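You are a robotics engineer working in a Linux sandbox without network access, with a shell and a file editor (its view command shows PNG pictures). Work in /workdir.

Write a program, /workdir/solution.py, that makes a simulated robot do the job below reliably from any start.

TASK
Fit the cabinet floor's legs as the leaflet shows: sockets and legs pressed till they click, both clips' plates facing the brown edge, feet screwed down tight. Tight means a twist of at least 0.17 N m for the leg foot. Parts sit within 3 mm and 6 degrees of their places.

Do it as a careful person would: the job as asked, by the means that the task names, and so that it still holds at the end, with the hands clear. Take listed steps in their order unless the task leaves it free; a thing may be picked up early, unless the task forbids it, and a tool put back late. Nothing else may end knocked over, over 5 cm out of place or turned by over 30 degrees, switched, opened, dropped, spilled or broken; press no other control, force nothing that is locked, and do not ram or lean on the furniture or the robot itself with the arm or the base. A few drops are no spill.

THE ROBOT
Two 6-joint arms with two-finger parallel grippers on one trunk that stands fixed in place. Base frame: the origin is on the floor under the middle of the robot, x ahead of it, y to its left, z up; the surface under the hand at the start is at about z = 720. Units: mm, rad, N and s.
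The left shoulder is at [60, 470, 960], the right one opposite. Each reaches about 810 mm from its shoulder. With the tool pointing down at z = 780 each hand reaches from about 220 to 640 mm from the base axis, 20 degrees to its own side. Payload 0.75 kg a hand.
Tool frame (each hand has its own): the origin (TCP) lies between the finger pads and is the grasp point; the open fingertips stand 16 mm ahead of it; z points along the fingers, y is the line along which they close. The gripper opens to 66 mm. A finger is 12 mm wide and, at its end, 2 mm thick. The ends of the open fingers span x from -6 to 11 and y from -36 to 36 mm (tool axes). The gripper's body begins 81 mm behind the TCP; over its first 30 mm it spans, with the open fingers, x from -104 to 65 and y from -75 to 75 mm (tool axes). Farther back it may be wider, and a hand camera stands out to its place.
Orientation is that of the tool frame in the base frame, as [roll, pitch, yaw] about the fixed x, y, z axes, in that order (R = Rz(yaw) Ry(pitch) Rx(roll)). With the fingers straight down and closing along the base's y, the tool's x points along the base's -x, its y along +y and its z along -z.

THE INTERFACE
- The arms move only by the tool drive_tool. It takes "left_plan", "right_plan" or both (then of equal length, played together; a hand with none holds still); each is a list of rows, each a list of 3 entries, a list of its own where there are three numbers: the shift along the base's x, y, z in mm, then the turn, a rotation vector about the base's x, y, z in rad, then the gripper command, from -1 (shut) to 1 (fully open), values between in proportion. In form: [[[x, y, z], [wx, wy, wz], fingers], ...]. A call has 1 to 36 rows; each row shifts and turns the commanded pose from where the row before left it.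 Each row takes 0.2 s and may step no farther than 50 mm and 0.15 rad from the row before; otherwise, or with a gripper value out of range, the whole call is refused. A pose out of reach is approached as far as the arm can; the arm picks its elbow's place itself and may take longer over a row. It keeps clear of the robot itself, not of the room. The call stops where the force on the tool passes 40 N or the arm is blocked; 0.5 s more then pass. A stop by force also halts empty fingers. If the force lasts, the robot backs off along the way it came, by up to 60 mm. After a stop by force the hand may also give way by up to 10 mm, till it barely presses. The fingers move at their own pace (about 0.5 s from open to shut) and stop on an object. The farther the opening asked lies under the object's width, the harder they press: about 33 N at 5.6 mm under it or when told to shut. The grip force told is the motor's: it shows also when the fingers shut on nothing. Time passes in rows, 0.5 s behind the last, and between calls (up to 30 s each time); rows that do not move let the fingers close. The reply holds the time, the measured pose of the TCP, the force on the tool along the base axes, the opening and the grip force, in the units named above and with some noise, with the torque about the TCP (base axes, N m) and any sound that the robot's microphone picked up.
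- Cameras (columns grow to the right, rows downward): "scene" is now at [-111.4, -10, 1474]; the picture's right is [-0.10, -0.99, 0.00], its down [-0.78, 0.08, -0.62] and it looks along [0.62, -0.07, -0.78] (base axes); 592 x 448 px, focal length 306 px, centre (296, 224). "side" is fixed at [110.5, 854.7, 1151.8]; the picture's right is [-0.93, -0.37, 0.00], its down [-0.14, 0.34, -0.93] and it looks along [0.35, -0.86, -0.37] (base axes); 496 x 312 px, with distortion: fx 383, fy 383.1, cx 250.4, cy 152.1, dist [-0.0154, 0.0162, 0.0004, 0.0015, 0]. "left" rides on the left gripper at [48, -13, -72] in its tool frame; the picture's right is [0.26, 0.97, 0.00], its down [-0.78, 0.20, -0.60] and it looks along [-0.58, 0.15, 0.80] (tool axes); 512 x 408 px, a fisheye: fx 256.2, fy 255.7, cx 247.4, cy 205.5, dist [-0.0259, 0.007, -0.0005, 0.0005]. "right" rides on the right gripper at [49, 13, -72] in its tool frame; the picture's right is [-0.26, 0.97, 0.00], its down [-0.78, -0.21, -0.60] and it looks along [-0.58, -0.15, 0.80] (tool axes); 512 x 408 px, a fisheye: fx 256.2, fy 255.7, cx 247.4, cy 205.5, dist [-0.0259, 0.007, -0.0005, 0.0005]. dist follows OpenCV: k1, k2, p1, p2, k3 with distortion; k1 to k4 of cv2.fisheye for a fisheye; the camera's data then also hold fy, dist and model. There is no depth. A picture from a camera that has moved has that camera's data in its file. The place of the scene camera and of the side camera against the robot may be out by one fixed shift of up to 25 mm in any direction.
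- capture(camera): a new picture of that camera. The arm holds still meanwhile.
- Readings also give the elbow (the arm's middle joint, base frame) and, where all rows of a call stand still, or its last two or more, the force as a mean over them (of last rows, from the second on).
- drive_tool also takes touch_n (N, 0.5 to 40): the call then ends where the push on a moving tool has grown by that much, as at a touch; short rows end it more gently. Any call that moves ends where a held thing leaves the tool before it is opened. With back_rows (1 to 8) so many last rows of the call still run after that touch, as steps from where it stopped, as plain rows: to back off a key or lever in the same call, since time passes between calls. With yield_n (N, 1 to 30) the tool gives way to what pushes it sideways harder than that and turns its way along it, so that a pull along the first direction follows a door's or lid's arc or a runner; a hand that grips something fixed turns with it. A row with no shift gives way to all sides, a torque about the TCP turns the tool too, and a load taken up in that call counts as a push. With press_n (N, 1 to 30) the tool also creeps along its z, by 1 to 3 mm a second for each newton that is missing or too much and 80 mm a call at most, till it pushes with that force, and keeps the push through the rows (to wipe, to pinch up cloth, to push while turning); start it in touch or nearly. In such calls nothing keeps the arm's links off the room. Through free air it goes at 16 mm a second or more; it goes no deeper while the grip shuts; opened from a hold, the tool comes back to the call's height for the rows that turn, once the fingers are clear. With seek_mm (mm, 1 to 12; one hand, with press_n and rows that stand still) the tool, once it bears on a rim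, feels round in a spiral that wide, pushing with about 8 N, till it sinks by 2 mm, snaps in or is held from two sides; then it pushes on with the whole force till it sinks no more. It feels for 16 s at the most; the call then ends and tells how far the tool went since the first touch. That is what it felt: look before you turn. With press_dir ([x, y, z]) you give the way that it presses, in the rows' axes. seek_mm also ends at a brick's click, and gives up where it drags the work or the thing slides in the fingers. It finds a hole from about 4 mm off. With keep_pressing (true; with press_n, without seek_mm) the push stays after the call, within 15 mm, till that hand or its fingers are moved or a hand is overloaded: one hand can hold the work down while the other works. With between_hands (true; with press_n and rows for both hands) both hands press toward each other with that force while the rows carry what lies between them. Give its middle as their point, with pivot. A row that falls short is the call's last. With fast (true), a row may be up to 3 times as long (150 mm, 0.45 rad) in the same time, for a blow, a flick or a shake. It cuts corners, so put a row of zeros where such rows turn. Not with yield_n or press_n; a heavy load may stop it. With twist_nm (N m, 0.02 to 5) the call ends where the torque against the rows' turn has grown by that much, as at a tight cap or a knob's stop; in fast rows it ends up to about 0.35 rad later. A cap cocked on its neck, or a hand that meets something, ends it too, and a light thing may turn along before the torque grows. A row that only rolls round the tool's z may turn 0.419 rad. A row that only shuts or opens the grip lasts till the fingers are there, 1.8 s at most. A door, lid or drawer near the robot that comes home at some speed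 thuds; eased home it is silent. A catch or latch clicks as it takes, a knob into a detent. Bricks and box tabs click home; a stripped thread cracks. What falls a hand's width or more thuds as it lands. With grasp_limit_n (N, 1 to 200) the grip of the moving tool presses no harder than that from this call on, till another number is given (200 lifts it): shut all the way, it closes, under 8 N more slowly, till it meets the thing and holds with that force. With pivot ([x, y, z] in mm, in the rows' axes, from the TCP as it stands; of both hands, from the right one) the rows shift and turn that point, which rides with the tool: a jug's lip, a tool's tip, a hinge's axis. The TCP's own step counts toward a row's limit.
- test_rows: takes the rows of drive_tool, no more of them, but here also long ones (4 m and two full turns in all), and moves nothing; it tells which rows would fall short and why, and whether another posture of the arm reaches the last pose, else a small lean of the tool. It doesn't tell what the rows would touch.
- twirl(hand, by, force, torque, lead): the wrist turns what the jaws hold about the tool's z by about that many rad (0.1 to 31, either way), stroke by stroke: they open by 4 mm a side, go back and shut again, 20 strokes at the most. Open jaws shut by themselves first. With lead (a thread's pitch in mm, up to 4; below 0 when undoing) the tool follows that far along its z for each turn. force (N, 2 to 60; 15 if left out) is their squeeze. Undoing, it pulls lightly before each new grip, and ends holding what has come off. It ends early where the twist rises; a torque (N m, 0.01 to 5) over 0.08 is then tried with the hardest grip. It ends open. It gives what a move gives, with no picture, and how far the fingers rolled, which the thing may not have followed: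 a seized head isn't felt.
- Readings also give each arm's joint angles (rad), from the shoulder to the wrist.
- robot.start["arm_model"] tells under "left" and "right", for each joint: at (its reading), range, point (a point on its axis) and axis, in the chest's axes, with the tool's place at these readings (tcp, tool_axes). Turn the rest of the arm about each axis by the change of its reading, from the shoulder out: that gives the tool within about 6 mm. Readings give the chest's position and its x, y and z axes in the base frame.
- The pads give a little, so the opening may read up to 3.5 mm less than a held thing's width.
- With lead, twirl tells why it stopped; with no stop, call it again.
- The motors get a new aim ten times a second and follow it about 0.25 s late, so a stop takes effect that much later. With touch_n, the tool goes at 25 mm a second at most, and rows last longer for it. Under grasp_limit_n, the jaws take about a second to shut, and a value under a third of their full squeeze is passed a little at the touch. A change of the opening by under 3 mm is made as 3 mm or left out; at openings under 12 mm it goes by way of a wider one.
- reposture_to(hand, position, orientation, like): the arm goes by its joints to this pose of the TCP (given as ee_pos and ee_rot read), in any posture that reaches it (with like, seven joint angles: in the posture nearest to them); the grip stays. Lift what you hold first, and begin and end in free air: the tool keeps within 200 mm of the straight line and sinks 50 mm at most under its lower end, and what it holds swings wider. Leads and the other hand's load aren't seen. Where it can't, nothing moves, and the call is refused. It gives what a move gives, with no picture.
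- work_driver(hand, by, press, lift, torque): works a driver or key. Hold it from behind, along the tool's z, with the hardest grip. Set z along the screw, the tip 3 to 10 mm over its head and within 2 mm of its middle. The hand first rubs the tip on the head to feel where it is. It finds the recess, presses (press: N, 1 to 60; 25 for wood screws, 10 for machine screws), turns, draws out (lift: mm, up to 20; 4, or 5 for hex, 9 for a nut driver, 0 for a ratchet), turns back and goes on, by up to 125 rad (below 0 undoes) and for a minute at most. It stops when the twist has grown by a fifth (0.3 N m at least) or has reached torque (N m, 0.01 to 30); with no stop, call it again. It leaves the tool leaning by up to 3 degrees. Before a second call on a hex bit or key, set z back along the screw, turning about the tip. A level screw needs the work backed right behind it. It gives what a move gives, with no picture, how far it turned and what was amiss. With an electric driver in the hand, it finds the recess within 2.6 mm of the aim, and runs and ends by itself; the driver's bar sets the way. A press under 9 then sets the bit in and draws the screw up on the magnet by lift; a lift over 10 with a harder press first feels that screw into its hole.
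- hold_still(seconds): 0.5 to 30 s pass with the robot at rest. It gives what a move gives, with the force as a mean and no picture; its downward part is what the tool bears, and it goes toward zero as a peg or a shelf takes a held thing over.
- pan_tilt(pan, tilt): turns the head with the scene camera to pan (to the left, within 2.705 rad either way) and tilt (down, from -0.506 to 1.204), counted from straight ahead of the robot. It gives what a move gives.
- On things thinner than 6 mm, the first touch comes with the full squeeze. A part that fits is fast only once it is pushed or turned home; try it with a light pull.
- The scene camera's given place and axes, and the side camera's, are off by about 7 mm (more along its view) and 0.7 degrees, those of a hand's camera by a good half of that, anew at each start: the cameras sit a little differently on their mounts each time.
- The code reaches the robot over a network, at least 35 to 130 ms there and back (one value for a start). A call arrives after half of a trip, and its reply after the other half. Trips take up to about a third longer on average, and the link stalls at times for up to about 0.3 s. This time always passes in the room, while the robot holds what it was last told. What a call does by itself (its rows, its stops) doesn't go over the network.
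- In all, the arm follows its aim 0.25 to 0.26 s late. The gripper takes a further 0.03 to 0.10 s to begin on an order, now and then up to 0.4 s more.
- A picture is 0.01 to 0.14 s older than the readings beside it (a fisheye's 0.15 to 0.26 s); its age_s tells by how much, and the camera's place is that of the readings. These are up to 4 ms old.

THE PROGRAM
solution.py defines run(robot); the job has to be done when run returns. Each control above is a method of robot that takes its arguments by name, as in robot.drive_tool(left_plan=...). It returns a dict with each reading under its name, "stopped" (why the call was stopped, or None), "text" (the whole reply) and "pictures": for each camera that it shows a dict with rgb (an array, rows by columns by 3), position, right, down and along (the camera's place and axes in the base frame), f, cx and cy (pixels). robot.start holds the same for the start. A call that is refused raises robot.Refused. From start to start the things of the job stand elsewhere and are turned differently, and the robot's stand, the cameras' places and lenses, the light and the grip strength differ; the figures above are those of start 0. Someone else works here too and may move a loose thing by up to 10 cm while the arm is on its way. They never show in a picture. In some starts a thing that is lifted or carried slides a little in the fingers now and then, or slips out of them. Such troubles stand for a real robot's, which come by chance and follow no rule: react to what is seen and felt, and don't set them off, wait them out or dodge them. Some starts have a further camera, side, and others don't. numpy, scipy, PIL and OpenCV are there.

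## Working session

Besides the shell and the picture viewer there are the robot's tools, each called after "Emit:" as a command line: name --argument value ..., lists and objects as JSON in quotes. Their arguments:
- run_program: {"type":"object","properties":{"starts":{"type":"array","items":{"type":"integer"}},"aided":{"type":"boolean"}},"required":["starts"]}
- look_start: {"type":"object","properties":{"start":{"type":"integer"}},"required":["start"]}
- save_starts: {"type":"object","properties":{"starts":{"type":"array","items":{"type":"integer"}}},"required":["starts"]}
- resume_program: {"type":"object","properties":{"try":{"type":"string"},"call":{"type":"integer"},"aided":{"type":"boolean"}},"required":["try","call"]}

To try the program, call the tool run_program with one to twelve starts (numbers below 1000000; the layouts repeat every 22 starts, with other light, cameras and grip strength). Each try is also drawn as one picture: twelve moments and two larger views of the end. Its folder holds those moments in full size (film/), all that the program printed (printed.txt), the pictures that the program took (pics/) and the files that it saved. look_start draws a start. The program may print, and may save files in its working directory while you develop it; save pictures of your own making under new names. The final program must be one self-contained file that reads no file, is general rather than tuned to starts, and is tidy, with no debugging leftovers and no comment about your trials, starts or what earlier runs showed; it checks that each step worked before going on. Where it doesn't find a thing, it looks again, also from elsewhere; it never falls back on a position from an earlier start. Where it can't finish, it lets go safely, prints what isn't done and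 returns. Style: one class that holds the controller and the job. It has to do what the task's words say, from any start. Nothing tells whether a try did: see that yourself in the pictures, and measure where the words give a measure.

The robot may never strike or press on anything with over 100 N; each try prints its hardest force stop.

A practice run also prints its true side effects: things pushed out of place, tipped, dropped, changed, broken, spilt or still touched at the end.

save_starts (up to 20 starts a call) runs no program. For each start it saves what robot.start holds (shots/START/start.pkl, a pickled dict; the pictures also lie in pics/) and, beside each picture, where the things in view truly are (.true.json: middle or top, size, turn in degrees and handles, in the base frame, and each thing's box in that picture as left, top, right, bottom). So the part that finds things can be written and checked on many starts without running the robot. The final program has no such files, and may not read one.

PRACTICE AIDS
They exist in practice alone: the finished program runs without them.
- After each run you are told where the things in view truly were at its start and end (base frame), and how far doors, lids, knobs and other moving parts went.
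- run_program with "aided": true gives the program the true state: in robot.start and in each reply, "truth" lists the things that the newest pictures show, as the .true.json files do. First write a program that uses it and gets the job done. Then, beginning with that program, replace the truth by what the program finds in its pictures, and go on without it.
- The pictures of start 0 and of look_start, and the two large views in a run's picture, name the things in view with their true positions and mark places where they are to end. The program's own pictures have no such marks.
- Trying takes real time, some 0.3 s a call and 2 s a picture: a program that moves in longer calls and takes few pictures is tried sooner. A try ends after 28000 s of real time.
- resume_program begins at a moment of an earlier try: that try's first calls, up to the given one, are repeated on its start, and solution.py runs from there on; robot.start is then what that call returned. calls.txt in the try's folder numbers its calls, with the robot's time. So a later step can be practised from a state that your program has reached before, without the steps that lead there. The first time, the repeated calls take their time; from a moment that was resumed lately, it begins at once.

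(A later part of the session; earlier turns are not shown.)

```bash
cd /workdir; cat src/a_geom.py src/d_control.py
```

```text
"""Fits a cabinet floor's legs: four sockets, four legs, two toe-kick clips and four feet.

Poses are 4 x 4 matrices in the base frame, lengths are in mm. A part's own frame has its z along
the part's axis, pointing up when the part is fitted.
"""
import heapq
from itertools import product
from types import SimpleNamespace as Record

import cv2
import numpy as np
from scipy.optimize import least_squares
from scipy.spatial.transform import Rotation

X, Y, Z = np.eye(3)
DEG = np.pi / 180
FLIP = np.diag([1., -1, -1, 1])


# ---------------------------------------------------------------- geometry

def altered(record, **changes):
    return Record(**{**vars(record), **changes})


def unit(v):
    v = np.asarray(v, float)
    return v / (np.linalg.norm(v, axis=-1, keepdims=True) + 1e-12)


def norm(v):
    return np.linalg.norm(v, axis=-1)


def wrap(angle, period=2 * np.pi):
    return (angle + period / 2) % period - period / 2


def turn(vector):
    return cv2.Rodrigues(np.array(vector, float))[0]


def rotvec(matrix):
    return Rotation.from_matrix(matrix[:3, :3]).as_rotvec()


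def angle_between(a, b):
    return np.arccos(np.clip(unit(a) @ unit(b), -1, 1))


def swing(a, b):
    """The least rotation that takes direction a to direction b."""
    return turn(unit(np.cross(a, b) + 1e-9 * X) * angle_between(a, b))


def pose(position=(0, 0, 0), axes=np.eye(3)):
    T = np.eye(4)
    T[:3, :3], T[:3, 3] = axes, position
    return T


def inverse(T):
    return pose(-T[:3, 3] @ T[:3, :3], T[:3, :3].T)


def apply(T, points):
    return np.asarray(points, float) @ T[:3, :3].T + T[:3, 3]


def shifted(T, by):
    return pose(by) @ T


def spun(angle):
    return pose(axes=turn(angle * Z))


def nudged(T, step):
    """T shifted by step[:3] and turned about its own origin by step[3:], in the outer axes."""
    return pose(T[:3, 3] + step[:3], turn(step[3:]) @ T[:3, :3])


def difference(A, B):
    """The step that nudges B to A."""
    return np.r_[A[:3, 3] - B[:3, 3], rotvec(A[:3, :3] @ B[:3, :3].T)]


def heading_of(v):
    return np.arctan2(v[..., 1], v[..., 0])


def pointing(heading, lean):
    """Tool axes with the fingers leaning from straight down toward a heading, the camera below."""
    return turn(heading * Z) @ turn(-lean * Y) @ np.diag([-1., 1, -1])


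# ---------------------------------------------------------------- the arms

UPPER_ARM, FOREARM, HAND = np.array([60., 0, 300]), 300., 199.7
JOINT_LOW = np.array([-2.93, -1.7, 0.15, -2.93, -1.7, -2.93])
JOINT_HIGH = np.array([2.93, 1.2, 2.99, 2.93, 2.08, 2.93])
PLAY = np.array([0.14, 0.68, 0.32, 0.1, 0.2, 0.12]) * DEG
STIFFNESS = np.array([80., 300, 280, 42, 105, 40]) * 1e3
FLANGE = np.array([[0, 0, 1.], [0, 1, 0], [-1, 0, 0]])


def chain(shoulder, q):
    """The tool's pose, and a point on each joint's axis with its direction."""
    waist = turn(q[0] * Z)
    upper = waist @ turn(q[1] * Y)
    fore = upper @ turn((q[2] - np.pi / 2) * Y)
    rolled = fore @ turn(q[3] * X)
    hand = rolled @ turn(q[4] * Y) @ turn(q[5] * X)
    elbow = shoulder + upper @ UPPER_ARM
    wrist = elbow + fore[:, 0] * FOREARM
    points = np.array([shoulder, shoulder, elbow, wrist, wrist, wrist])
    axes = np.array([Z, upper[:, 1], upper[:, 1], fore[:, 0], rolled[:, 1], hand[:, 0]])
    return pose(wrist + hand[:, 0] * HAND, hand @ FLANGE), points, axes


def forward(shoulder, q):
    return chain(shoulder, q)[0]


def wrist_span(shoulder, T):
    return T[..., :3, 3] - HAND * T[..., :3, 2] - shoulder


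def solve(shoulder, T):
    """Joint angles, elbow up and wrist bent down, for a tool pose or an array of them."""
    wrist, upper = wrist_span(shoulder, T), norm(UPPER_ARM)
    span = np.clip(norm(wrist), 50, upper + FOREARM - 1e-6)
    crank = np.arctan2(UPPER_ARM[0], UPPER_ARM[2])
    at_shoulder = np.arccos((upper ** 2 + span ** 2 - FOREARM ** 2) / (2 * upper * span))
    at_elbow = np.arccos((upper ** 2 + FOREARM ** 2 - span ** 2) / (2 * upper * FOREARM))
    q0 = heading_of(wrist)
    q1 = np.arctan2(norm(wrist[..., :2]), wrist[..., 2]) - at_shoulder - crank
    q2 = np.pi - at_elbow + crank
    along = np.stack([np.cos(q0) * np.sin(q1 + q2), np.sin(q0) * np.sin(q1 + q2), np.cos(q1 + q2)], -1)
    sideways = np.stack([-np.sin(q0), np.cos(q0), 0 * q0], -1)
    M = np.stack([along, sideways, np.cross(along, sideways)], -2) @ T[..., :3, :3] @ FLANGE.T
    return np.stack([q0, q1, q2, np.arctan2(M[..., 1, 0], -M[..., 2, 0]), np.arccos(np.clip(M[..., 0, 0], -1, 1)),
                     np.arctan2(M[..., 0, 1], M[..., 0, 2])], -1)


def droop(shoulder, q):
    """How far the arm's weight bends each joint beyond its command."""
    T, points, _ = chain(shoulder, q)
    outward = np.array([np.cos(q[0]), np.sin(q[0]), 0])
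    elbow, wrist, hand = (np.array([points[2], points[3], points[3] + 85 * T[:3, 2]]) - shoulder) @ outward
    about_shoulder = 9.81 * (0.4 * elbow + 0.35 * (elbow + wrist) + 0.8 * hand)
    about_elbow = 9.81 * (0.35 * (wrist - elbow) + 0.8 * (hand - elbow))
    return np.array([0, about_shoulder / 370e3, about_elbow / 420e3, 0, 0, 0])


def bend(shoulder, q, force, at):
    """How far the commands must lead the joints for the tool to exert a force at a point."""
    _, points, axes = chain(shoulder, q)
    return (np.cross(at - points, force) * axes).sum(1) / STIFFNESS


# ---------------------------------------------------------------- the controller and the job

FLOOR_Z = 750.
FULL_OPENING, STAND_OFF = 66., 55.
WELL_SEEN, SURE = 1.15, 0.45
LEAD, THREAD, TIGHT = 3 / (2 * np.pi), 3.45 * 2 * np.pi, 0.27
SIGHT = unit([0, -0.37, 1])
RUN_UP = np.array([0.7, 2.3, 1.2, 0.8, 1.3, 0.9]) * DEG
HOME = np.array([0.35, -0.55, 1.75, 0, 1.6, 0])
SURVEYS = (((-150, 100, 0), (-150, 400, 0), (-80, 520, 90), (130, 500, 90), (170, 330, 0), (0, 400, -90), (0, 250, -90),
            (20, 90, 0)),
           ((40, 60, -45), (-170, 40, 0), (-170, 250, 20), (-130, 470, 0), (20, 520, 0), (0, 330, 0), (190, 470, 0),
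            (170, 270, -60)))
SPARE_SPOTS = [np.array([x, y, 0.]) for x in (-65, -15, 35) for y in (-80, -40, 0, 40, 80)]


class LegFitter:

    def __init__(self, robot):
        self.robot = robot
        self.arms = [self.make_arm('left', 1), self.make_arm('right', -1)]
        self.floor = self.rough_floor = None
        self.sightings, self.calibration = [], np.zeros(30)
        self.leaflet, self.loose, self.last_seen = None, [], []
        self.places = [Record(kind=kind, hole=hole, local=pose(HOLES[hole] + kind.seat * Z), arm=self.arms[hole % 2],
                              filled=False, done=False)
                       for kind in KINDS for hole in (3, 1, 2, 0) if kind is not CLIP or HOLES[hole, 0] < 0]
        self.take_in(robot.start)

    def make_arm(self, name, side):
        start = self.robot.start
        shoulder = np.round(np.add(start['arm_model'][name]['point'][1], start['chest position']))
        camera = Rotation.from_matrix([[0.256 * side, -0.776, -0.5765], [0.9667, 0.2055 * side, 0.1527 * side],
                                       [0, -0.5963, 0.8028]]).as_matrix()
        mount = pose([48.8, -13 * side, -72.1], camera)
        return Record(name=name, side=side, shoulder=shoulder, mount=mount, nominal_mount=mount, fingers=None,
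                      offsets=np.zeros(6), lead=np.zeros(6), grip=FULL_OPENING, held=None, parked=False, whites=[])

    # ------------------------------------------------------------ moving

    def take_in(self, reply):
        for arm in self.arms:
            axes = Rotation.from_euler('xyz', reply[arm.name + '_ee_rot']).as_matrix()
            arm.q = solve(arm.shoulder, pose(reply[arm.name + '_ee_pos'], axes))
            arm.force = np.array(reply[arm.name + '_ft_force'], float)
            arm.opening = float(reply[arm.name + '_opening'])
        return reply

    def tool(self, arm):
        """Where the tool truly is, as far as the calibration knows."""
        return forward(arm.shoulder, arm.q + arm.offsets)

    def posture(self, arm, T):
        """The joint readings at which the tool has this pose."""
        return solve(arm.shoulder, T) - arm.offsets

    def strain(self, arm, T):
        """How awkward a tool pose is for the arm (for each of an array of them); inf where it must not go."""
        q, span = self.posture(arm, T), norm(wrist_span(arm.shoulder, T))
        slack = np.stack([(594 - span) / 40, (span - 200) / 60, (q[..., 4] - 0.24) / 0.3, (2.3 - np.abs(q[..., 3])) / 0.8,
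                          (q - JOINT_LOW).min(-1) / 0.3, (JOINT_HIGH - q).min(-1) / 0.3])
        return np.where(slack.min(0) < 0, np.inf, (np.maximum(1 - slack, 0) ** 2).sum(0))

    def drive(self, arm, rows, **options):
        arm.parked = False
        for first in range(0, len(rows), 36):
            before = self.tool(arm)
            reply = self.take_in(self.robot.drive_tool(**{arm.name + '_plan': rows[first:first + 36]}, **options))
            if arm.held and 'snap' in (reply.get('heard') or ''):
                arm.held.clicked = True
            if arm.held and (arm.opening < arm.held.width - 8 or 'left the tool' in (reply['stopped'] or '')):
                self.last_seen, name = [self.tool(arm)[:3, 3], before[:3, 3]], arm.held.kind.name
                arm.held, arm.lead = None, np.zeros(6)
                raise RuntimeError(f'the {name} slipped out of the fingers')
            if reply['stopped']:
                break
        return reply

    def rows_between(self, arm, aim, goal, count=1):
        """Rows, count or more, that take the commanded joints straight from one aim to another."""
        while True:
            poses = [forward(arm.shoulder, q) for q in np.linspace(aim, goal, count + 1)]
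            steps = np.array([difference(b, a) for a, b in zip(poses, poses[1:])])
            excess = max(norm(steps[:, :3]).max() / 36, norm(steps[:, 3:]).max() / 0.13,
                         np.abs(goal - aim).max() / count / 0.13)
            if excess <= 1:
                return [[s[:3].tolist(), s[3:].tolist(), arm.grip / FULL_OPENING * 2 - 1] for s in steps]
            count = int(count * excess) + 1

    def still(self, arm, count=1):
        return [[[0, 0, 0], [0, 0, 0], arm.grip / FULL_OPENING * 2 - 1]] * count

    def follow(self, arm, postures, rest=1, **options):
        """Drives through postures, with each joint's command leading it by its play and its droop."""
        start, lead = arm.q, np.clip(arm.lead, -PLAY, PLAY)
        reached, aim, rows = start, self.aim_of(arm), []
        for q in postures:
            moves = np.abs(q - reached) > 0.04 * DEG
            lead, reached = np.where(moves, np.sign(q - reached) * PLAY, lead), np.where(moves, q, reached)
            goal = reached - droop(arm.shoulder, q) + lead
            rows += self.rows_between(arm, aim, goal)
            aim = goal
        reply = self.drive(arm, rows + self.still(arm, rest), **options)
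        went = (np.abs(arm.q - start) > 0.25 * DEG) & (np.sign(arm.q - start) == np.sign(lead))
        lead = np.where(went, lead, np.clip(aim - arm.q + droop(arm.shoulder, arm.q), -PLAY, PLAY))
        arm.lead = np.zeros(6) if reply['stopped'] else lead
        return reply

    def aim_of(self, arm):
        """The joints' present commands."""
        return arm.q - droop(arm.shoulder, arm.q) + arm.lead

    def steer(self, arm, stages, rest=1, **options):
        """Takes the joints' commands through stages, each an aim and the least number of rows to it. For use in touch."""
        aim, rows = self.aim_of(arm), []
        for goal, count in stages:
            rows += self.rows_between(arm, aim, goal, count)
            aim = goal
        reply = self.drive(arm, rows + self.still(arm, rest), **options)
        arm.lead = np.zeros(6) if reply['stopped'] else aim - arm.q + droop(arm.shoulder, arm.q)
        return reply

    def bear(self, arm, goal, force, at, count=3):
        """Aims at a pose while pushing at a point: each joint's command leads by as much as the force bends it."""
        q = self.posture(arm, goal)
        lead = bend(arm.shoulder, q, force, at)
        return self.steer(arm, [(q - droop(arm.shoulder, q) + lead + PLAY * np.tanh(lead / PLAY), count)], 2)

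    def home_in(self, arm, goal, tip, within=0.5, tries=7):
        """Comes down to a pose with slow run-ups, till a point of the tool is close to its mark.

        Each joint arrives the way it turns in a descent, so that the tool can go on down without swerving.
        """
        q = self.posture(arm, goal)
        way = np.where(self.posture(arm, shifted(goal, -Z)) < q, -1, 1)
        aim = q - droop(arm.shoulder, q) + way * PLAY
        for attempt in range(tries):
            back = aim - way * RUN_UP
            self.steer(arm, [(np.where(np.arange(6) == 1, back, self.aim_of(arm)), 2), (back, 2), (aim, 9)])
            error = apply(self.tool(arm), tip) - apply(goal, tip)
            if (norm(error[:2]) < within + 0.06 * attempt and abs(error[2]) < 1.4
                    and norm(difference(self.tool(arm), goal)[3:]) < 0.8 * DEG):
                break
            aim = aim + max(0.85 ** (attempt + 1), 0.6) * (q - arm.q)

    def sink(self, arm, by, rows):
        """Lowers the commands, and with them the tool or its push."""
        q = self.posture(arm, shifted(self.tool(arm), -by * Z))
        return self.steer(arm, [(q - droop(arm.shoulder, q) + arm.lead, rows)])

    def feel_in(self, arm):
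        """Pushes straight down, feeling round for the hole if the held part lands on its rim."""
        self.drive(arm, self.still(arm, 3), press_n=12, seek_mm=4, press_dir=[0, 0, -1])
        arm.lead = np.zeros(6)

    def line(self, arm, goal, step=10.):
        """Postures along the straight way to a pose."""
        start = self.tool(arm)
        way = difference(goal, start)
        count = int(max(norm(way[:3]), norm(way[3:]) * 200) / step) + 1
        return self.posture(arm, np.array([nudged(start, way * (k + 1) / count) for k in range(count)]))

    def glide(self, arm, goal, rest=1):
        return self.follow(arm, self.line(arm, goal), rest)

    def obstacles(self, without=None, hand=None):
        """All that the hand must keep clear of, but for one part or place; hand is the other tool's pose."""
        bodies = [(TRUNK, pose()), (BENCH, self.floor), ([self.leaflet.solid], self.floor @ self.leaflet.local)]
        bodies += [] if hand is None else [(HAND_SPACE, hand)]
        bodies += [(place.kind.solids, self.floor @ place.local) for place in self.places
                   if place.filled and place is not without]
        return solid_set(bodies + [(part.kind.solids, part.T) for part in self.loose if part is not without])

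    def room(self, obstacles, poses, opening, load=None):
        """The spare room around the hand, and what it holds, at each of some tool poses."""
        points, needed = hand_points(opening)
        if load is not None:
            points = np.r_[points, apply(load.T, load.kind.skin)]
            needed = np.r_[needed, np.zeros(len(load.kind.skin))]
        poses = np.asarray(poses)
        placed = points @ poses[:, :3, :3].transpose(0, 2, 1) + poses[:, None, :3, 3]
        return np.concatenate([(distances(obstacles, batch.reshape(-1, 3)).reshape(len(batch), -1) - needed).min(1)
                               for batch in np.array_split(placed, len(placed) // 12 + 1)])

    def travel(self, arm, goal, rest=2):
        """Goes to a pose in the open, lifting the arm at the shoulder no more than the way needs."""
        ends = np.array([arm.q, goal if np.ndim(goal) == 1 else self.posture(arm, goal)])
        obstacles, best = self.obstacles(hand=self.tool(self.other(arm))), (-np.inf, None)

        def tools(postures):
            return [forward(arm.shoulder, q + arm.offsets) for q in postures]

        def room_at(postures):
            return self.room(obstacles, tools(postures), max(arm.opening, arm.grip), arm.held).min()

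        where = np.array([T[:3, 3] - arm.shoulder for T in tools(ends)])
        wanted = np.array([min(room_at([q]) - 1, 18) for q in ends])
        for rise in (0, 25, 50, 75, 100, 130, 170, 220):
            lifted = ends.copy()
            lifted[:, 1] -= np.maximum(where[:, 2].min() + rise - where[:, 2], 0) / norm(where[:, :2])
            count = int(np.abs(lifted[1] - lifted[0]) @ [500, 500, 400, 150, 200, 100] / 20) + 2
            spare = min(room_at(np.linspace(ends[0], lifted[0], 6)) - wanted[0],
                        room_at(np.linspace(ends[1], lifted[1], 6)) - wanted[1],
                        room_at(np.linspace(*lifted, count)) - (wanted.min() if count < 5 else 16))
            if spare > best[0]:
                best = spare, lifted
            if spare >= 0:
                break
        way = [q for q, end in zip(best[1], ends) if norm(q - end) > 0.01 for _ in range(2)]
        if self.follow(arm, way + [ends[1]], rest)['stopped']:
            raise RuntimeError(f'the {arm.name} arm was stopped on its way')

    def settle(self, arm, goal, within=0.8, tries=5):
        """Corrects the tool's pose till it is close to the goal. Returns how far off it stays."""
        q = self.posture(arm, goal)
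        for attempt in range(tries + 1):
            error = difference(self.tool(arm), goal)
            error = np.hypot(norm(error[:3]), 60 * norm(error[3:]))
            if error < within or attempt == tries:
                return error
            self.follow(arm, [q])

    def set_fingers(self, arm, opening, **options):
        arm.grip = float(np.clip(opening, 0, FULL_OPENING))
        return self.drive(arm, self.still(arm), **options)

    def park(self, arm):
        if not arm.parked:
            home, arm.grip = HOME * [arm.side, 1, 1, 1, 1, 1], FULL_OPENING
            self.follow(arm, [home], rest=0) if self.floor is None else self.travel(arm, home, rest=0)
            arm.parked = True

    def other(self, arm):
        return self.arms[arm.side > 0]

    # ------------------------------------------------------------ seeing

    def look(self, arm):
        """A picture from the hand's camera, with the fingers masked out."""
        view = make_view(self.robot.capture(camera=arm.name)['pictures'][arm.name])
        view.q, view.tool = arm.q, self.tool(arm)
        view.T = view.tool @ arm.mount
        view.bare = view.clear.copy()
        for side in (1, -1):
            for corners in finger_hulls(arm.opening, side):
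                hide(view, apply(view.tool, corners))
        return view

    def find_mount(self, arm, view):
        """Finds how the camera sits on the hand from where it sees the open fingers."""
        shape = Record(outline=finger_outline, opening=arm.opening)
        bare = altered(view, clear=view.bare, T=arm.mount)
        spread = [6, 6, 6, 0.5 * DEG, 0.5 * DEG, 0.5 * DEG]
        fits = [fit_pose([bare], shape, pose((np.array(at) - 1) * 5.), spread, (12, 8, 5, 3, 2, 2), pose())
                for at in np.ndindex(3, 3, 3)]
        return max(fits, key=lambda fit: fit.score)

    def assembly(self):
        return floor_shape([(place.kind, place.local) for place in self.places if place.done])

    def sight_floor(self, view, rough):
        """The floor's pose as this picture shows it."""
        shape = self.assembly()
        if not rough:
            return fit_pose([view], shape, self.floor, [4, 4, 4, DEG, DEG, DEG], (6, 4, 3, 2, 2))
        found = search_floor(view, self.floor, 60, np.arange(-9, 10, 3) * DEG)
        spread = [30, 30, 30, 6 * DEG, 6 * DEG, 6 * DEG]
        fits = [fit_pose([view], shape, start, spread, (reach, reach, 10, 7, 5, 3, 2, 2))
                for start in (found, self.floor) for reach in (10, 20)]
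        return max(fits, key=lambda fit: fit.agrees.sum())

    def note_sighting(self, arm, view, fit):
        """Keeps a sight of the floor for the calibration, weighted by how well it fixes each direction."""
        lever = np.eye(6)
        lever[:3, 3:] = np.cross(fit.T[:3, 3] - view.T[:3, 3], np.eye(3))
        unmodelled = lever @ np.diag([0.7] * 3 + [0.15 * DEG] * 3) ** 2 @ lever.T
        covariance = np.linalg.inv(fit.information + np.diag([1e-3] * 3 + [50] * 3)) + unmodelled
        self.sightings.append(Record(arm=arm, q=view.q, seen=inverse(view.T) @ fit.T,
                                     weight=np.linalg.inv(np.linalg.cholesky(covariance))))

    def adjust(self):
        """Fits the floor's pose, the joints' offsets and the cameras' mounts to all sightings."""
        spread = np.r_[15, 15, 1.5, 1e-6, 1e-6, 3 * DEG, ([2 * DEG] * 6 + [5] * 3 + [0.4 * DEG] * 3) * 2]

        def misfits(x):
            values = (x * spread).reshape(5, 6)
            self.floor, errors = nudged(self.rough_floor, values[0]), [x]
            for arm, offsets, mount in zip(self.arms, values[1::2], values[2::2]):
                arm.offsets, arm.mount = offsets, nudged(arm.nominal_mount, mount)
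                if arm.fingers is not None:
                    errors.append(difference(arm.mount @ arm.fingers, pose()) / ([0.3] * 3 + [0.6 * DEG] * 3))
            for s in self.sightings:
                floor = forward(s.arm.shoulder, s.q + s.arm.offsets) @ s.arm.mount @ s.seen
                errors.append(s.weight @ difference(floor, self.floor))
            return np.concatenate(errors)

        self.calibration = least_squares(misfits, self.calibration, loss='soft_l1', f_scale=2., xtol=1e-4).x
        return misfits(self.calibration)

    def find_floor(self):
        """Finds the floor roughly with the scene camera, turning the head if need be."""
        level = pose([480, 0, FLOOR_Z])
        for pan, tilt in ((0, 0.95), (0.3, 0.8), (-0.3, 0.8)):
            self.robot.pan_tilt(pan=pan, tilt=tilt)
            view = make_view(self.robot.capture(camera='scene')['pictures']['scene'])
            found = search_floor(view, level, 200, np.arange(-24, 25, 3) * DEG)
            fit = fit_pose([view], floor_shape(), found, [20, 20, 20, 0.7 * DEG, 0.7 * DEG, 3 * DEG], (6, 4, 3, 2, 2))
            if fit.score > 0.35:
                self.rough_floor = self.floor = pose([*fit.T[:2, 3], FLOOR_Z]) @ spun(heading_of(fit.T[:, 0]))
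                self.find_leaflet(view, fit.T)
                return True
        return False

    def find_leaflet(self, view, floor):
        """Notes where the leaflet leans behind the floor; unless it is seen, a wider space is kept clear."""
        starts = [pose([172, y, -25], turn(-60 * DEG * Y)) for y in range(-80, 81, 16)]
        best = max((fit_pose([view], LEAFLET, floor @ start, [6, 12, 3, DEG, DEG, DEG], (5, 3, 2)) for start in starts),
                   key=lambda fit: fit.score)
        seen = best.score > 0.45
        half = 216 if seen else 280
        self.leaflet = Record(solid=block([-8, -half, -60], [305, half, 6]),
                              local=inverse(floor) @ best.T if seen else starts[5])

    def calibrate(self, arm):
        """Looks at the floor from several postures to learn how the arm's readings are off."""
        good = 0
        for x, y, z, heading, lean in ((-50, 110, 110, -20, 0), (-60, 90, 70, 25, 25), (-70, 130, 60, -80, 35),
                                       (0, 140, 60, -20, 35), (-60, 150, 50, 70, 10), (-50, 100, 50, -110, 15),
                                       (10, 170, 90, -45, 25), (-90, 170, 45, 20, 45), (-80, 150, 130, -30, 0),
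                                       (-100, 130, 80, 0, 15), (-70, 180, 80, -60, 10)):
            goal = self.floor @ pose([x, y * arm.side, z], pointing(heading * arm.side * DEG, lean * DEG))
            if np.isinf(self.strain(arm, goal)) or good >= 7:
                continue
            self.travel(arm, goal)
            view = self.look(arm)
            if arm.fingers is None:
                fingers = self.find_mount(arm, view)
                if fingers.score > 0.6:
                    arm.fingers = inverse(arm.mount) @ fingers.T
            fit = self.sight_floor(view, rough=good < 3)
            if fit.score > 0.5 and fit.count > 80:
                good += 1
                self.note_sighting(arm, view, fit)
                self.adjust()
                arm.whites.append(white_of(view, fit.T))
        return good >= 4 and arm.fingers is not None

    def vantage(self, arm, target, distance, headings, leans, along):
        """The least awkward tool pose from which the camera sees a point above the fingers, or None.

        The first heading and lean are preferred, and so is a sight along a given line.
        """
        sight = arm.mount[:3, :3] @ SIGHT
        options = [(pointing(heading, lean), 0.3 * abs(wrap(heading - headings[0])) + 0.5 * abs(lean - leans[0]))
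                   for heading in headings for lean in leans]
        poses = np.array([pose(target - axes @ (arm.mount[:3, 3] + distance * sight), axes) for axes, _ in options])
        costs, obstacles = self.strain(arm, poses) + [cost for _, cost in options], self.obstacles()
        if along is not None:
            costs -= 8 * np.minimum(np.abs(poses[:, :3, :3] @ sight @ along), 0.7)
        for k in np.argsort(costs)[:np.isfinite(costs).sum()]:
            if self.room(obstacles, [poses[k]], FULL_OPENING)[0] > 12:
                return poses[k]
        return None
```

```bash
cd /workdir; cat src/c_parts.py src/e_stock.py
```

```text
# ---------------------------------------------------------------- the parts and the bench

PAD = np.array([3., 0, 7])
ALL_ROUND, HALF_ROUND, FINE_ROUND = range(0, 360, 30), range(0, 180, 15), range(0, 360, 15)


def grasp(height, spin, lean, pad=PAD):
    """The tool's pose in a part's frame, with a point of the pads at a height on the part's axis."""
    axes = pointing(spin, lean)
    return pose(height * Z - axes @ pad, axes)


def resting(skin, axes):
    """The pose in which a part with these axes touches a level surface at the origin."""
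    return pose(-(skin @ axes[2]).min() * Z, axes)


def grip(width, height, leans, spins=FINE_ROUND, aside=0., firm=True):
    """A spot by which the fingers can take a part. One that isn't firm serves only to move the part, not to fit it."""
    return [(pose(aside * X) @ grasp(height, spin * DEG, lean * DEG), width, lean, firm)
            for lean in sorted({*leans, *(-lean for lean in leans)}) for spin in spins]


def part_kind(name, solids, rests, grips, easy_lean, tint=(1, 0, 0), **traits):
    """A kind of part; angles are in degrees.

    rests: how it can lie, as a tilt, a spin about its own axis and the headings to try.
    easy_lean: up to what angle with its axis the tool holds it well.
    puts: tilts at which it can be let go on the floor, each with the tilt at which it then comes to rest.
    fits: the spins at which it fits its place. seat: how high its middle then is above the floor.
    entry: how much higher than that it first meets what it goes into. bite: how far past that it is surely in.
    """
    skin = edge_points(solids, 1e3 * Y, 7)[0]
    lies = [[spun(heading * DEG) @ resting(skin, turn(tilt * DEG * Y) @ turn(spin * DEG * Z)) for heading in headings]
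            for tilt, spin, headings in rests]
    T, width, lean, firm = map(np.array, zip(*grips))
    grasps = Record(T=T, width=width, firm=firm, cost=0.4 * (lean < 0) + (lean / easy_lean) ** 2 + 2 * ~firm)
    return Record(name=name, solids=solids, skin=skin, lies=lies, grasps=grasps, tint=tint, outline=outline, spacing=2.5,
                  **traits)


SOCKET = part_kind(
    'socket', [tube(28, -7, -3), tube(21, -4, 17, bore=17.5), tube(4.4, -17.3, -6, at=(0, PEG_OFFSET)),
               tube(4.4, -17.3, -6, at=(0, -PEG_OFFSET))],
    rests=[(0, 0, [0]), (24, 0, ALL_ROUND), (36, 0, ALL_ROUND), (109, 0, ALL_ROUND), (180, 0, [0])],
    grips=grip(42, 11.5, range(0, 71, 10)) + grip(56, -5, range(90, 161, 10)), easy_lean=60,
    puts=[(0, 0), (30, 30), (105, 109)], fits=(0, 180), seat=6.7, entry=10.6, bite=3)
LEG = part_kind(
    'leg', [tube(15.9, -37.4, 37.4)], tint=(1.6, 0, -0.8), rests=[(90, 0, HALF_ROUND), (0, 0, [0])],
    grips=grip(32, 18, range(0, 71, 5)) + grip(32, 0, range(60, 121, 10)) + grip(32, -18, range(125, 151, 10))
    + grip(32, 29, range(45, 106, 15), firm=False) + grip(32, -29, range(75, 136, 15), firm=False), easy_lean=200,
    puts=[(90, 90)], fits=FINE_ROUND, seat=42.7, entry=18.4, bite=4)
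CLIP = part_kind(
    'clip', [tube(20.6, -7, 7, bore=16.6, gap=45 * DEG), block([-28.1, -19.8, -6.3], [-25.1, 19.8, 6.3]),
             block([-25.2, -4.9, -6.5], [-18, 4.9, 6.5])], tint=(-0.4, 0, 1.2),
    rests=[(0, 0, FINE_ROUND), (90, 0, HALF_ROUND), (90, 180, HALF_ROUND), (90, 90, ALL_ROUND)],
    grips=grip(41, 5, range(0, 71, 10), (-15, 0, 15, 165, 180, 195))
    + grip(41, 5, range(0, 41, 10), (-30, 30, 150, 210), firm=False)
    + grip(39.6, 4, (0, 10, 20, 30, 36, 42, 48), (-12, 0, 12, 168, 180, 192), aside=-26.6, firm=False)
    + grip(14, 5, range(0, 41, 10), (78, 90, 102, 258, 270, 282), aside=-21.5, firm=False), easy_lean=35,
    puts=[(0, 0), (25, 0)], fits=(0,), seat=31.7, entry=55.4, bite=2.5)
FOOT = part_kind(
    'foot', [tube(25.1, 3.6, 14.8), tube(9.8, -14.9, 5)],
    rests=[(0, 0, [0]), (50, 0, ALL_ROUND), (90, 0, ALL_ROUND), (180, 0, [0])],
    grips=grip(50, 8, range(0, 91, 10)) + grip(50, 2.5, range(120, 146, 5)), easy_lean=90,
    puts=[(0, 0), (50, 50), (70, 50), (76, 50)], fits=FINE_ROUND, seat=81, entry=14, bite=2.4)
KINDS = (SOCKET, LEG, CLIP, FOOT)
PLATE = pose([-26.6, 0, 0])


def close_up(kind):
    """A part's shape for close pictures, in which a leg may be lighter or darker than what lies behind it."""
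    return altered(kind, tint=(0, 0, 0)) if kind is LEG else kind


TABLE_LEVEL, BOARD_LEVEL = -30., -18.
TABLE_LOW, TABLE_HIGH = np.array([-203., -578]), np.array([330., 578])
BENCH = ([block([-400, -900, -80], [600, 900, TABLE_LEVEL]), block([-165, -440, -40], [155, 440, BOARD_LEVEL]),
          block([-FLOOR_HALF[0] - BROWN_EDGE, -FLOOR_HALF[1], -30], [*FLOOR_HALF, 0])]
         + [tube(19, -30, 0, at=(x, y)) for x in (80.25, -89.75) for y in (405, -405)]
         + [block([x - 6, y - 22.5, -30], [x + 6, y + 22.5, -6]) for x in (95.5, 64.5, -75, -106) for y in (255, -255)])
TRUNK = [block([-200, -700, 400], [170, 700, 885])]
LEAFLET = Record(solids=[block([0, -210, -0.2], [297, 210, 0])], outline=outline, tint=WHITE_TINT, spacing=10)


# ---------------------------------------------------------------- clearances

HAND_BOXES = (((-20, -75, -105), (25, 75, -81), (2, 9, 2)), ((44, -28, -92), (65, 28, -72), (2, 4, 2)),
              ((-108, -22, -143), (-62, 22, -101), (3, 3, 2)), ((-60, -30, -140), (25, 30, -105), (3, 3, 2)),
              ((-35, -35, -235), (35, 35, -165), (2, 2, 2)))
HAND_SPACE = [block(np.subtract(low, 14), np.add(high, 14))
              for low, high, *_ in HAND_BOXES + (((-20, -60, -81), (25, 60, 10)), ((-35, -35, -165), (35, 35, -140)))]


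def hand_points(opening):
    """Points on the hand in the tool's frame, and the room that each of them needs."""
    fingers = []
    for depth in (0, 4, 9, 15, 23, 32, 43, 56, 70, 85):
        front = 8.9 + 0.2 * depth if depth < 36 else 25
        thick = 2.1 + 0.44 * depth if depth < 36 else 34
        fingers += [(x, side * (opening / 2 + y), 15.5 - depth) for side in (1, -1) for y in (0, thick)
                    for x in (-0.9 - 0.37 * depth, 3, front)]
    body = [np.array(low) + np.subtract(high, low) * index / np.subtract(counts, 1)
            for low, high, counts in HAND_BOXES for index in np.ndindex(*counts)]
    points = np.array(fingers + body)
    return points, np.interp(-points[:, 2], [-15, 10, 70], [0, 2, 8])


def solid_set(bodies):
    """Bodies, each a list of solids with a pose, laid out for distance queries."""
    rows = [(apply(T, s.centre + (s.low + s.high) / 2 * Z), T[:3, :3], [s.radius, s.radius, (s.high - s.low) / 2], True)
            if s.radius else (apply(T, (s.low + s.high) / 2), T[:3, :3], (s.high - s.low) / 2, False)
            for solids, T in bodies for s in solids]
    return Record(**{key: np.array(column) for key, column in zip(('middle', 'axes', 'half', 'round'), zip(*rows))})


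def distances(solids, points):
    """How far each point lies outside the nearest solid."""
    middle = points.mean(0)
    near = norm(solids.middle - middle) < norm(solids.half) + norm(points - middle).max() + 40
    local = np.abs((points - solids.middle[near, None]) @ solids.axes[near])
    is_round = solids.round[near]
    local[is_round, :, 0] = norm(local[is_round, :, :2])
    local[is_round, :, 1] = 0
    beyond = local - solids.half[near, None]
    return (norm(np.maximum(beyond, 0)) + np.minimum(beyond.max(-1), 0)).min(0)



# ---------------------------------------------------------------- finding loose parts

CELL, MAP_LEVEL = 2.5, -5.
MAP = np.stack(np.meshgrid(np.arange(-330, 450, CELL), np.arange(-700, 700, CELL), [MAP_LEVEL], indexing='ij'), -1)[:, :, 0]
SKY = [turn(k * 2.4 * Z) @ turn(np.arcsin(np.sqrt((k + 0.5) / 14)) * Y) @ Z for k in range(12)]


def corners_of(low, high):
    return np.array([np.where(corner, high, low) for corner in np.ndindex(2, 2, 2)], float)


def support_level(point):
    """The height of the panel, board or table at a point in the floor's frame."""
    return max(s.high[2] for s in BENCH[:3] if s is BENCH[0] or (np.abs(point - (s.low + s.high) / 2) < (s.high - s.low) / 2)[:2].all())


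def colour_maps(view, floor, white):
    """Maps of the bench from above, for grey and for orange: 1 on a part, -1 beside it and 0 where it isn't seen."""
    tone = np.log(view.rgb + 8) - white
    warmth, redness, light = tone[..., 0] - tone[..., 2], tone[..., 0] - tone[..., 1], view.rgb[..., 1]
    grey = (0.13 - warmth) / 0.05
    off_panel = altered(view, clear=np.ones_like(view.clear))
    hide(off_panel, apply(floor, corners_of(BENCH[2].low - 6, BENCH[2].high + [6, 6, 0])))
    panel = off_panel.clear == 0
    if (panel & (grey > 0) & (view.clear > 0)).sum() > 200:
        shade = light / np.percentile(light[panel & (grey > 0) & (view.clear > 0)], 80)
        on_white = np.maximum((0.47 - shade) / 0.06, np.minimum((-0.055 - warmth) / 0.025, (0.88 - shade) / 0.05))
        grey = np.where(panel, np.minimum(grey, on_white), grey)
    pixels = project(view, apply(floor, MAP))
    return [sample(np.clip(image, -1, 1).astype(np.float32), pixels) * is_clear(view, pixels)
            for image in (grey, np.minimum(redness - 0.33, warmth - 0.55) / 0.06)]


def silhouette(kind, T, eye, window):
    """Which cells of a window of the map a part covers, seen from the eye; all in the floor's frame."""
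    rays = unit(MAP[window] - eye)
    hits = first_hit(kind.solids, apply(inverse(T), eye), rays.reshape(-1, 3) @ T[:3, :3])
    return np.isfinite(hits).reshape(rays.shape[:2]).astype(np.float32)


def match(colours, kind, T, eye, cell, search):
    """Slides a part's silhouette over the map. Returns how well it matches at best, and its pose there."""
    window, wider = (tuple(slice(c - half, c + half + 1) for c in cell) for half in (25, 25 + search))
    inside = silhouette(kind, T, eye, window)
    border = cv2.dilate(inside, np.ones((5, 5))) - inside
    scores = (cv2.matchTemplate(colours[wider], inside, cv2.TM_CCORR)
              - cv2.matchTemplate(np.maximum(colours[wider], 0), border, cv2.TM_CCORR)) / (inside.sum() + 1)
    shift = np.array(np.unravel_index(scores.argmax(), scores.shape)) - search
    return scores.max(), shifted(T, [*shift * CELL, 0])


def shading_error(view, kind, T):
    """How far a part's picture differs from the shading that light from above would give it."""
    eye = apply(inverse(T), view.T[:3, 3])
    sideways = unit(np.cross(eye, [0.36, 0.48, 0.8]))
    rays = unit((np.argwhere(np.ones((33, 33))) - 16) * 2.6 @ [sideways, np.cross(sideways, unit(eye))] - eye)
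    depths = first_hit(kind.solids, eye, rays)
    inner = cv2.erode(np.isfinite(depths).reshape(33, 33).astype(np.uint8), np.ones((2, 2))).ravel() > 0
    points = eye + rays[inner] * (depths[inner, None] - 0.3)
    pixels = project(view, apply(T, points))
    points, pixels = points[is_clear(view, pixels)], pixels[is_clear(view, pixels)]
    if len(points) < 20:
        return 1.
    lit = np.mean([np.isinf(first_hit(kind.solids, points, np.tile(way @ T[:3, :3], (len(points), 1)))) for way in SKY], 0)
    misfit = np.log(sample(view.rgb, pixels)[:, 2] + 10) - 0.6 * np.log(lit + 0.12)
    return np.abs(misfit - np.median(misfit)).mean()


def loose_part(kind, T, quality, known=0., merit=0.):
    """quality tells how well the part was seen, known how sure its spin or the way round it lies is."""
    return Record(kind=kind, T=T, quality=quality, known=known, merit=merit, misses=[], looks=0)


def appraise(view, floor, colours, cell, kind, start, level):
    """Fits a part to the picture from a rough pose on the bench and judges how well it explains what is seen."""
    eye = apply(inverse(floor), view.T[:3, 3])
    scale = view.focal[0] / norm(start[:3, 3] - eye)
    spread = [8, 8, 4, *[(12 if kind is CLIP or kind is LEG else 7) * DEG] * 3]
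    fit = fit_pose([view], kind, floor @ start, spread, np.maximum(np.array([7, 5, 3, 2, 1]) * scale, 2))
    T = inverse(floor) @ fit.T
    cover = match(colours, kind, T, eye, cell, 1)[0]
    if cover < 0.4 or fit.score < 0.3:
        return None
    height = T[2, 3] + (kind.skin @ T[2, :3]).min() - level
    tilt = angle_between(T[:3, 2], Z)
    oddness = min(abs(tilt - angle_between(lies[0][:3, 2], Z)) for lies in kind.lies) if kind is FOOT else 0
    merit = cover + fit.score + fit.agrees.sum() / 330 - (height / 25) ** 2 - (oddness / (35 * DEG)) ** 2
    if kind is LEG and abs(T[2, 2]) > 0.7:
        merit -= 0.5
    if kind is not CLIP:
        merit -= 2.5 * shading_error(view, kind, fit.T)
    shown = is_clear(view, project(view, apply(fit.T, kind.skin * 1.1))).mean()
    return loose_part(kind, fit.T, (merit + 0.3 * min(scale, 1.5)) * shown ** 3, merit=merit)


def recognise(view, floor, colours, kinds, cell):
    """The kind and pose of part that best explain the picture around a cell of the map, or None."""
    eye, spot = apply(inverse(floor), view.T[:3, 3]), MAP[cell]

    def on_sight_line(z):
        return eye + (spot - eye) * (z - eye[2]) / (spot[2] - eye[2])

    def best_of(starts):
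        parts = [appraise(view, floor, colours, cell, kind, T, level) for kind, T in starts]
        return max(filter(None, parts), key=lambda part: part.merit, default=None)

    level, guesses = support_level(on_sight_line(support_level(spot) + 15)), []
    for kind in kinds:
        for lies in kind.lies:
            tries = [match(colours, kind, pose(on_sight_line(level + T[2, 3]), T[:3, :3]), eye, cell, 9) for T in lies]
            guesses += [(cover, kind, T) for cover, T in sorted(tries, key=lambda found: -found[0])[:3]]
    guesses.sort(key=lambda guess: -guess[0])
    part = best_of((kind, T) for cover, kind, T in guesses[:12] if cover > max(0.25, guesses[0][0] - 0.35))
    if part is None or part.quality < 0.7:
        return part
    sways = [np.r_[0, 0, 0, axis * 15 * DEG] for axis in (0 * X, X, -X, Y, -Y)]
    return best_of((part.kind, nudged(inverse(floor) @ part.T, sway)) for sway in sways) or part


def find_parts(view, floor, maps, wanted):
    """The loose parts of the wanted kinds that a picture shows."""
    eye, parts = apply(inverse(floor), view.T[:3, 3]), []
    below = (eye + (MAP - eye) * (TABLE_LEVEL + 15 - eye[2]) / (MAP_LEVEL - eye[2]))[..., :2]
    in_range = ((norm(MAP - eye) < min(430, 2.3 * (eye[2] - MAP_LEVEL))) & (np.abs(MAP[..., :2] - [60, 0]) < [290, 600]).all(-1)
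                & (below > TABLE_LOW - 10).all(-1) & (below < TABLE_HIGH + 10).all(-1))
    for colours, kinds, least in zip(maps, ((SOCKET, LEG, FOOT), (CLIP,)), (0.45, 0.12)):
        colours, open_cells = colours.copy(), in_range.astype(np.uint8)
        kinds = [kind for kind in kinds if kind.name in wanted]
        for _ in range(14 if kinds else 0):
            density = cv2.GaussianBlur(np.maximum(colours, 0), (0, 0), 5) * open_cells
            cell = np.unravel_index(density.argmax(), density.shape)
            if density[cell] < least:
                break
            part = recognise(view, floor, colours, kinds, cell)
            cv2.circle(open_cells, (int(cell[1]), int(cell[0])), 6 if part else 13, 0, -1)
            if part:
                window = tuple(slice(c - 34, c + 35) for c in cell)
                covered = cv2.dilate(silhouette(part.kind, inverse(floor) @ part.T, eye, window), np.ones((3, 3)))
                colours[window] *= 1 - covered
                where = apply(inverse(floor), part.T[:3, 3])[:2]
                if (all(norm(part.T[:3, 3] - other.T[:3, 3]) > 25 for other in parts)
                        and (where > TABLE_LOW - 5).all() and (where < TABLE_HIGH + 5).all()):
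                    parts.append(part)
    return parts


def is_gone(view, floor, maps, part):
    """Whether the picture shows bare bench where a part should be."""
    eye, middle = apply(inverse(floor), [view.T[:3, 3], part.T[:3, 3]])
    if norm(middle - eye) > min(430, 2.5 * (eye[2] - middle[2])):
        return False
    cell = np.round((eye + (middle - eye) * (MAP_LEVEL - eye[2]) / (middle[2] - eye[2]) - MAP[0, 0])[:2] / CELL).astype(int)
    window = tuple(slice(max(c - 25, 0), c + 26) for c in cell)
    inside = silhouette(part.kind, inverse(floor) @ part.T, eye, window)
    return (maps[part.kind is CLIP][window] * inside).sum() < -0.55 * inside.sum()


def bore_evidence(view, T):
    """Positive if the picture shows that a leg's +z end is the open one, negative if it shows the opposite."""
    eye = apply(inverse(T), view.T[:3, 3])
    end, a = np.sign(eye[2]), np.arange(24) * np.pi / 12
    face = end * LEG.solids[0].high * Z
    facing = unit(eye - face)[2] * end
    middle, rim = (project(view, apply(T, face + radius * np.c_[np.cos(a), np.sin(a), 0 * a])) for radius in (5, 13))
    if facing < 0.3 or not is_clear(view, np.r_[middle, rim]).all():
        return 0.
    middle, rim = (np.median(sample(view.rgb, pixels)[:, 1]) + 5 for pixels in (middle, rim))
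    return end * np.clip((0.8 - middle / rim) / 0.2, -1, 1) * min(facing * view.focal[0] / norm(eye - face) / 0.6, 1)


def sight_pegs(view, T):
    """How far a socket seen side on is spun from the pose T, how doubtful that is and whether the pegs show clearly."""
    bare = altered(SOCKET, solids=SOCKET.solids[:2])
    spread = [4, 4, 4, 2 * DEG, 2 * DEG, 2 * DEG]
    body = max((fit_pose([view], bare, shifted(T, T[:3, 2] * along), spread, (12, 8, 5, 3, 2, 2), T) for along in (-4, 0, 4)),
               key=lambda fit: fit.score).T
    covariance = np.diag([0.5] * 3 + [DEG] * 3) ** 2
    covariance[3:, 3:] += np.outer(body[:3, 2], body[:3, 2]) * (10 * DEG) ** 2
    fits = []
    for spin in range(0, 180, 12):
        fit = fit_pose([view], SOCKET, body @ spun(spin * DEG), covariance, (5, 3, 2, 2))
        on_pegs = (apply(inverse(fit.T), fit.edges.points)[:, 2] < -7.5) & fit.edges.bounding
        fit.merit, fit.spin = (fit.agrees[on_pegs] - 0.4).sum(), wrap(heading_of((inverse(T) @ fit.T)[:, 0]), np.pi)
        fits.append(fit)
    best = max(fits, key=lambda fit: fit.merit)
    rival = max((fit.merit for fit in fits if abs(wrap(fit.spin - best.spin, np.pi)) > 8 * DEG), default=0)
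    doubt = np.sqrt(body[:3, 2] @ np.linalg.inv(best.information + np.linalg.inv(covariance))[3:, 3:] @ body[:3, 2])
    return Record(spin=best.spin, doubt=doubt, clear=best.merit > max(rival + 1, 3), merit=best.merit, rival=rival, fit=best)

    # ------------------------------------------------------------ keeping track of the loose parts

    def take_stock(self, arm):
        """Takes a picture and brings the list of loose parts up to date with it."""
        view = self.look(arm)
        sheet = apply(self.leaflet.local, corners_of(self.leaflet.solid.low * [1, 1, 0], self.leaflet.solid.high))
        hide(view, apply(self.floor, np.r_[sheet, sheet * [1, 1, 0] + TABLE_LEVEL * Z]))
        for place in self.places:
            if place.filled:
                hide(view, apply(self.floor @ place.local, place.kind.skin[::3] * 1.15))
        maps = colour_maps(view, self.floor, np.median(arm.whites, 0))
        found = find_parts(view, self.floor, maps, {place.kind.name for place in self.places if not place.filled})
        self.loose = [part for part in self.loose if not is_gone(view, self.floor, maps, part)
                      or any(norm(part.T[:3, 3] - new.T[:3, 3]) < 25 for new in found)]
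        for new in found:
            part = min(self.loose, key=lambda old: norm(old.T[:2, 3] - new.T[:2, 3]), default=None)
            if part is None or norm(part.T[:2, 3] - new.T[:2, 3]) > 28:
                part = altered(new)
                self.loose.append(part)
            self.merge(part, new)
            if part.kind is LEG and new.kind is LEG and new.quality > 0.9:
                self.note_open_end(part, bore_evidence(view, new.T) * np.sign(new.T[:3, 2] @ part.T[:3, 2]))
        return view

    def merge(self, part, new):
        """Takes a new sight of a part over if it is the better one, keeping what is known of the way round it lies."""
        T = new.T
        if new.kind is CLIP and T[2, 2] < 0 or new.kind is LEG and T[:3, 2] @ part.T[:3, 2] < 0:
            T = T @ FLIP
        same = (new.kind is part.kind and norm(T[:3, 3] - part.T[:3, 3]) < 15
                and angle_between(T[:3, 2], part.T[:3, 2]) < 42 * DEG)
        if same and new.kind is not CLIP and (part.known or new.kind is not SOCKET):
            T = pose(T[:3, 3], swing(part.T[:3, 2], T[:3, 2]) @ part.T[:3, :3])
        if new.quality >= part.quality:
            part.kind, part.T, part.quality, part.known = new.kind, T, new.quality, part.known * same

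    def note_open_end(self, leg, evidence):
        leg.known += evidence
        if leg.known < 0:
            leg.T, leg.known = leg.T @ FLIP, -leg.known

    def look_at(self, target, distance, headings, leans=(0, -15, 15, 30, 45), along=None):
        """Takes stock from a view of a point, with the hand that is better placed for it."""
        for arm in sorted(self.arms, key=lambda arm: norm(arm.shoulder - target)):
            goal = self.vantage(arm, target, distance, np.array(headings), np.array(leans) * DEG, along)
            if goal is not None:
                self.park(self.other(arm))
                arm.grip = FULL_OPENING
                self.travel(arm, goal)
                return self.take_stock(arm)
        return None

    def examine(self, part, attempt):
        """Looks closely at a part, at a leg along its length, and from another side at each attempt."""
        if part.kind is LEG and abs(part.T[2, 2]) < 0.7:
            headings = heading_of(part.T[:, 2]) + attempt * np.pi + np.array(FINE_ROUND) * DEG
            self.look_at(part.T[:3, 3], 170, headings, (25, 35, 15), part.T[:3, 2])
        else:
            self.look_at(part.T[:3, 3], 180, (0, 1.2, -1.2)[attempt % 3] + np.array([0, 30, -30, 60, -60, 90, -90]) * DEG)

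    def clear_doubts(self):
        """Looks again at whatever was seen only poorly, and forgets it if it doesn't show."""
        for attempt in range(2):
            for part in list(self.loose):
                if part.quality < WELL_SEEN and self.is_loose(part):
                    self.examine(part, attempt)
        self.loose = [part for part in self.loose if part.quality > 0.7]

    def is_loose(self, part):
        return any(part is other for other in self.loose)

    def shortfall(self, kinds=KINDS):
        return sum(max(sum(place.kind is kind and not place.filled for place in self.places)
                       - sum(part.kind is kind for part in self.loose), 0) for kind in kinds)

    def search(self, kinds=KINDS, thorough=False):
        """Looks for missing parts: first where they were last seen, then over the whole table from two sets of views."""
        nearby = [(np.r_[point[:2], FLOOR_Z - 10], heading) for heading in (0, -1.2, 1.2) for point in self.last_seen]
        tours = [[(apply(self.floor, [x, y * side, -20]), heading * side * DEG) for side in (1, -1) for x, y, heading in spots]
                 for spots in SURVEYS]
        self.last_seen = []
        for tour in [nearby] + tours:
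            for target, heading in tour:
                if not thorough and not self.shortfall(kinds):
                    self.clear_doubts()
                    if not self.shortfall(kinds):
                        return
                self.look_at(target, 280, heading + np.array([0, 15, -15, 30, -30, 50, -50]) * DEG)
            if tour:
                self.clear_doubts()
                thorough = False
```

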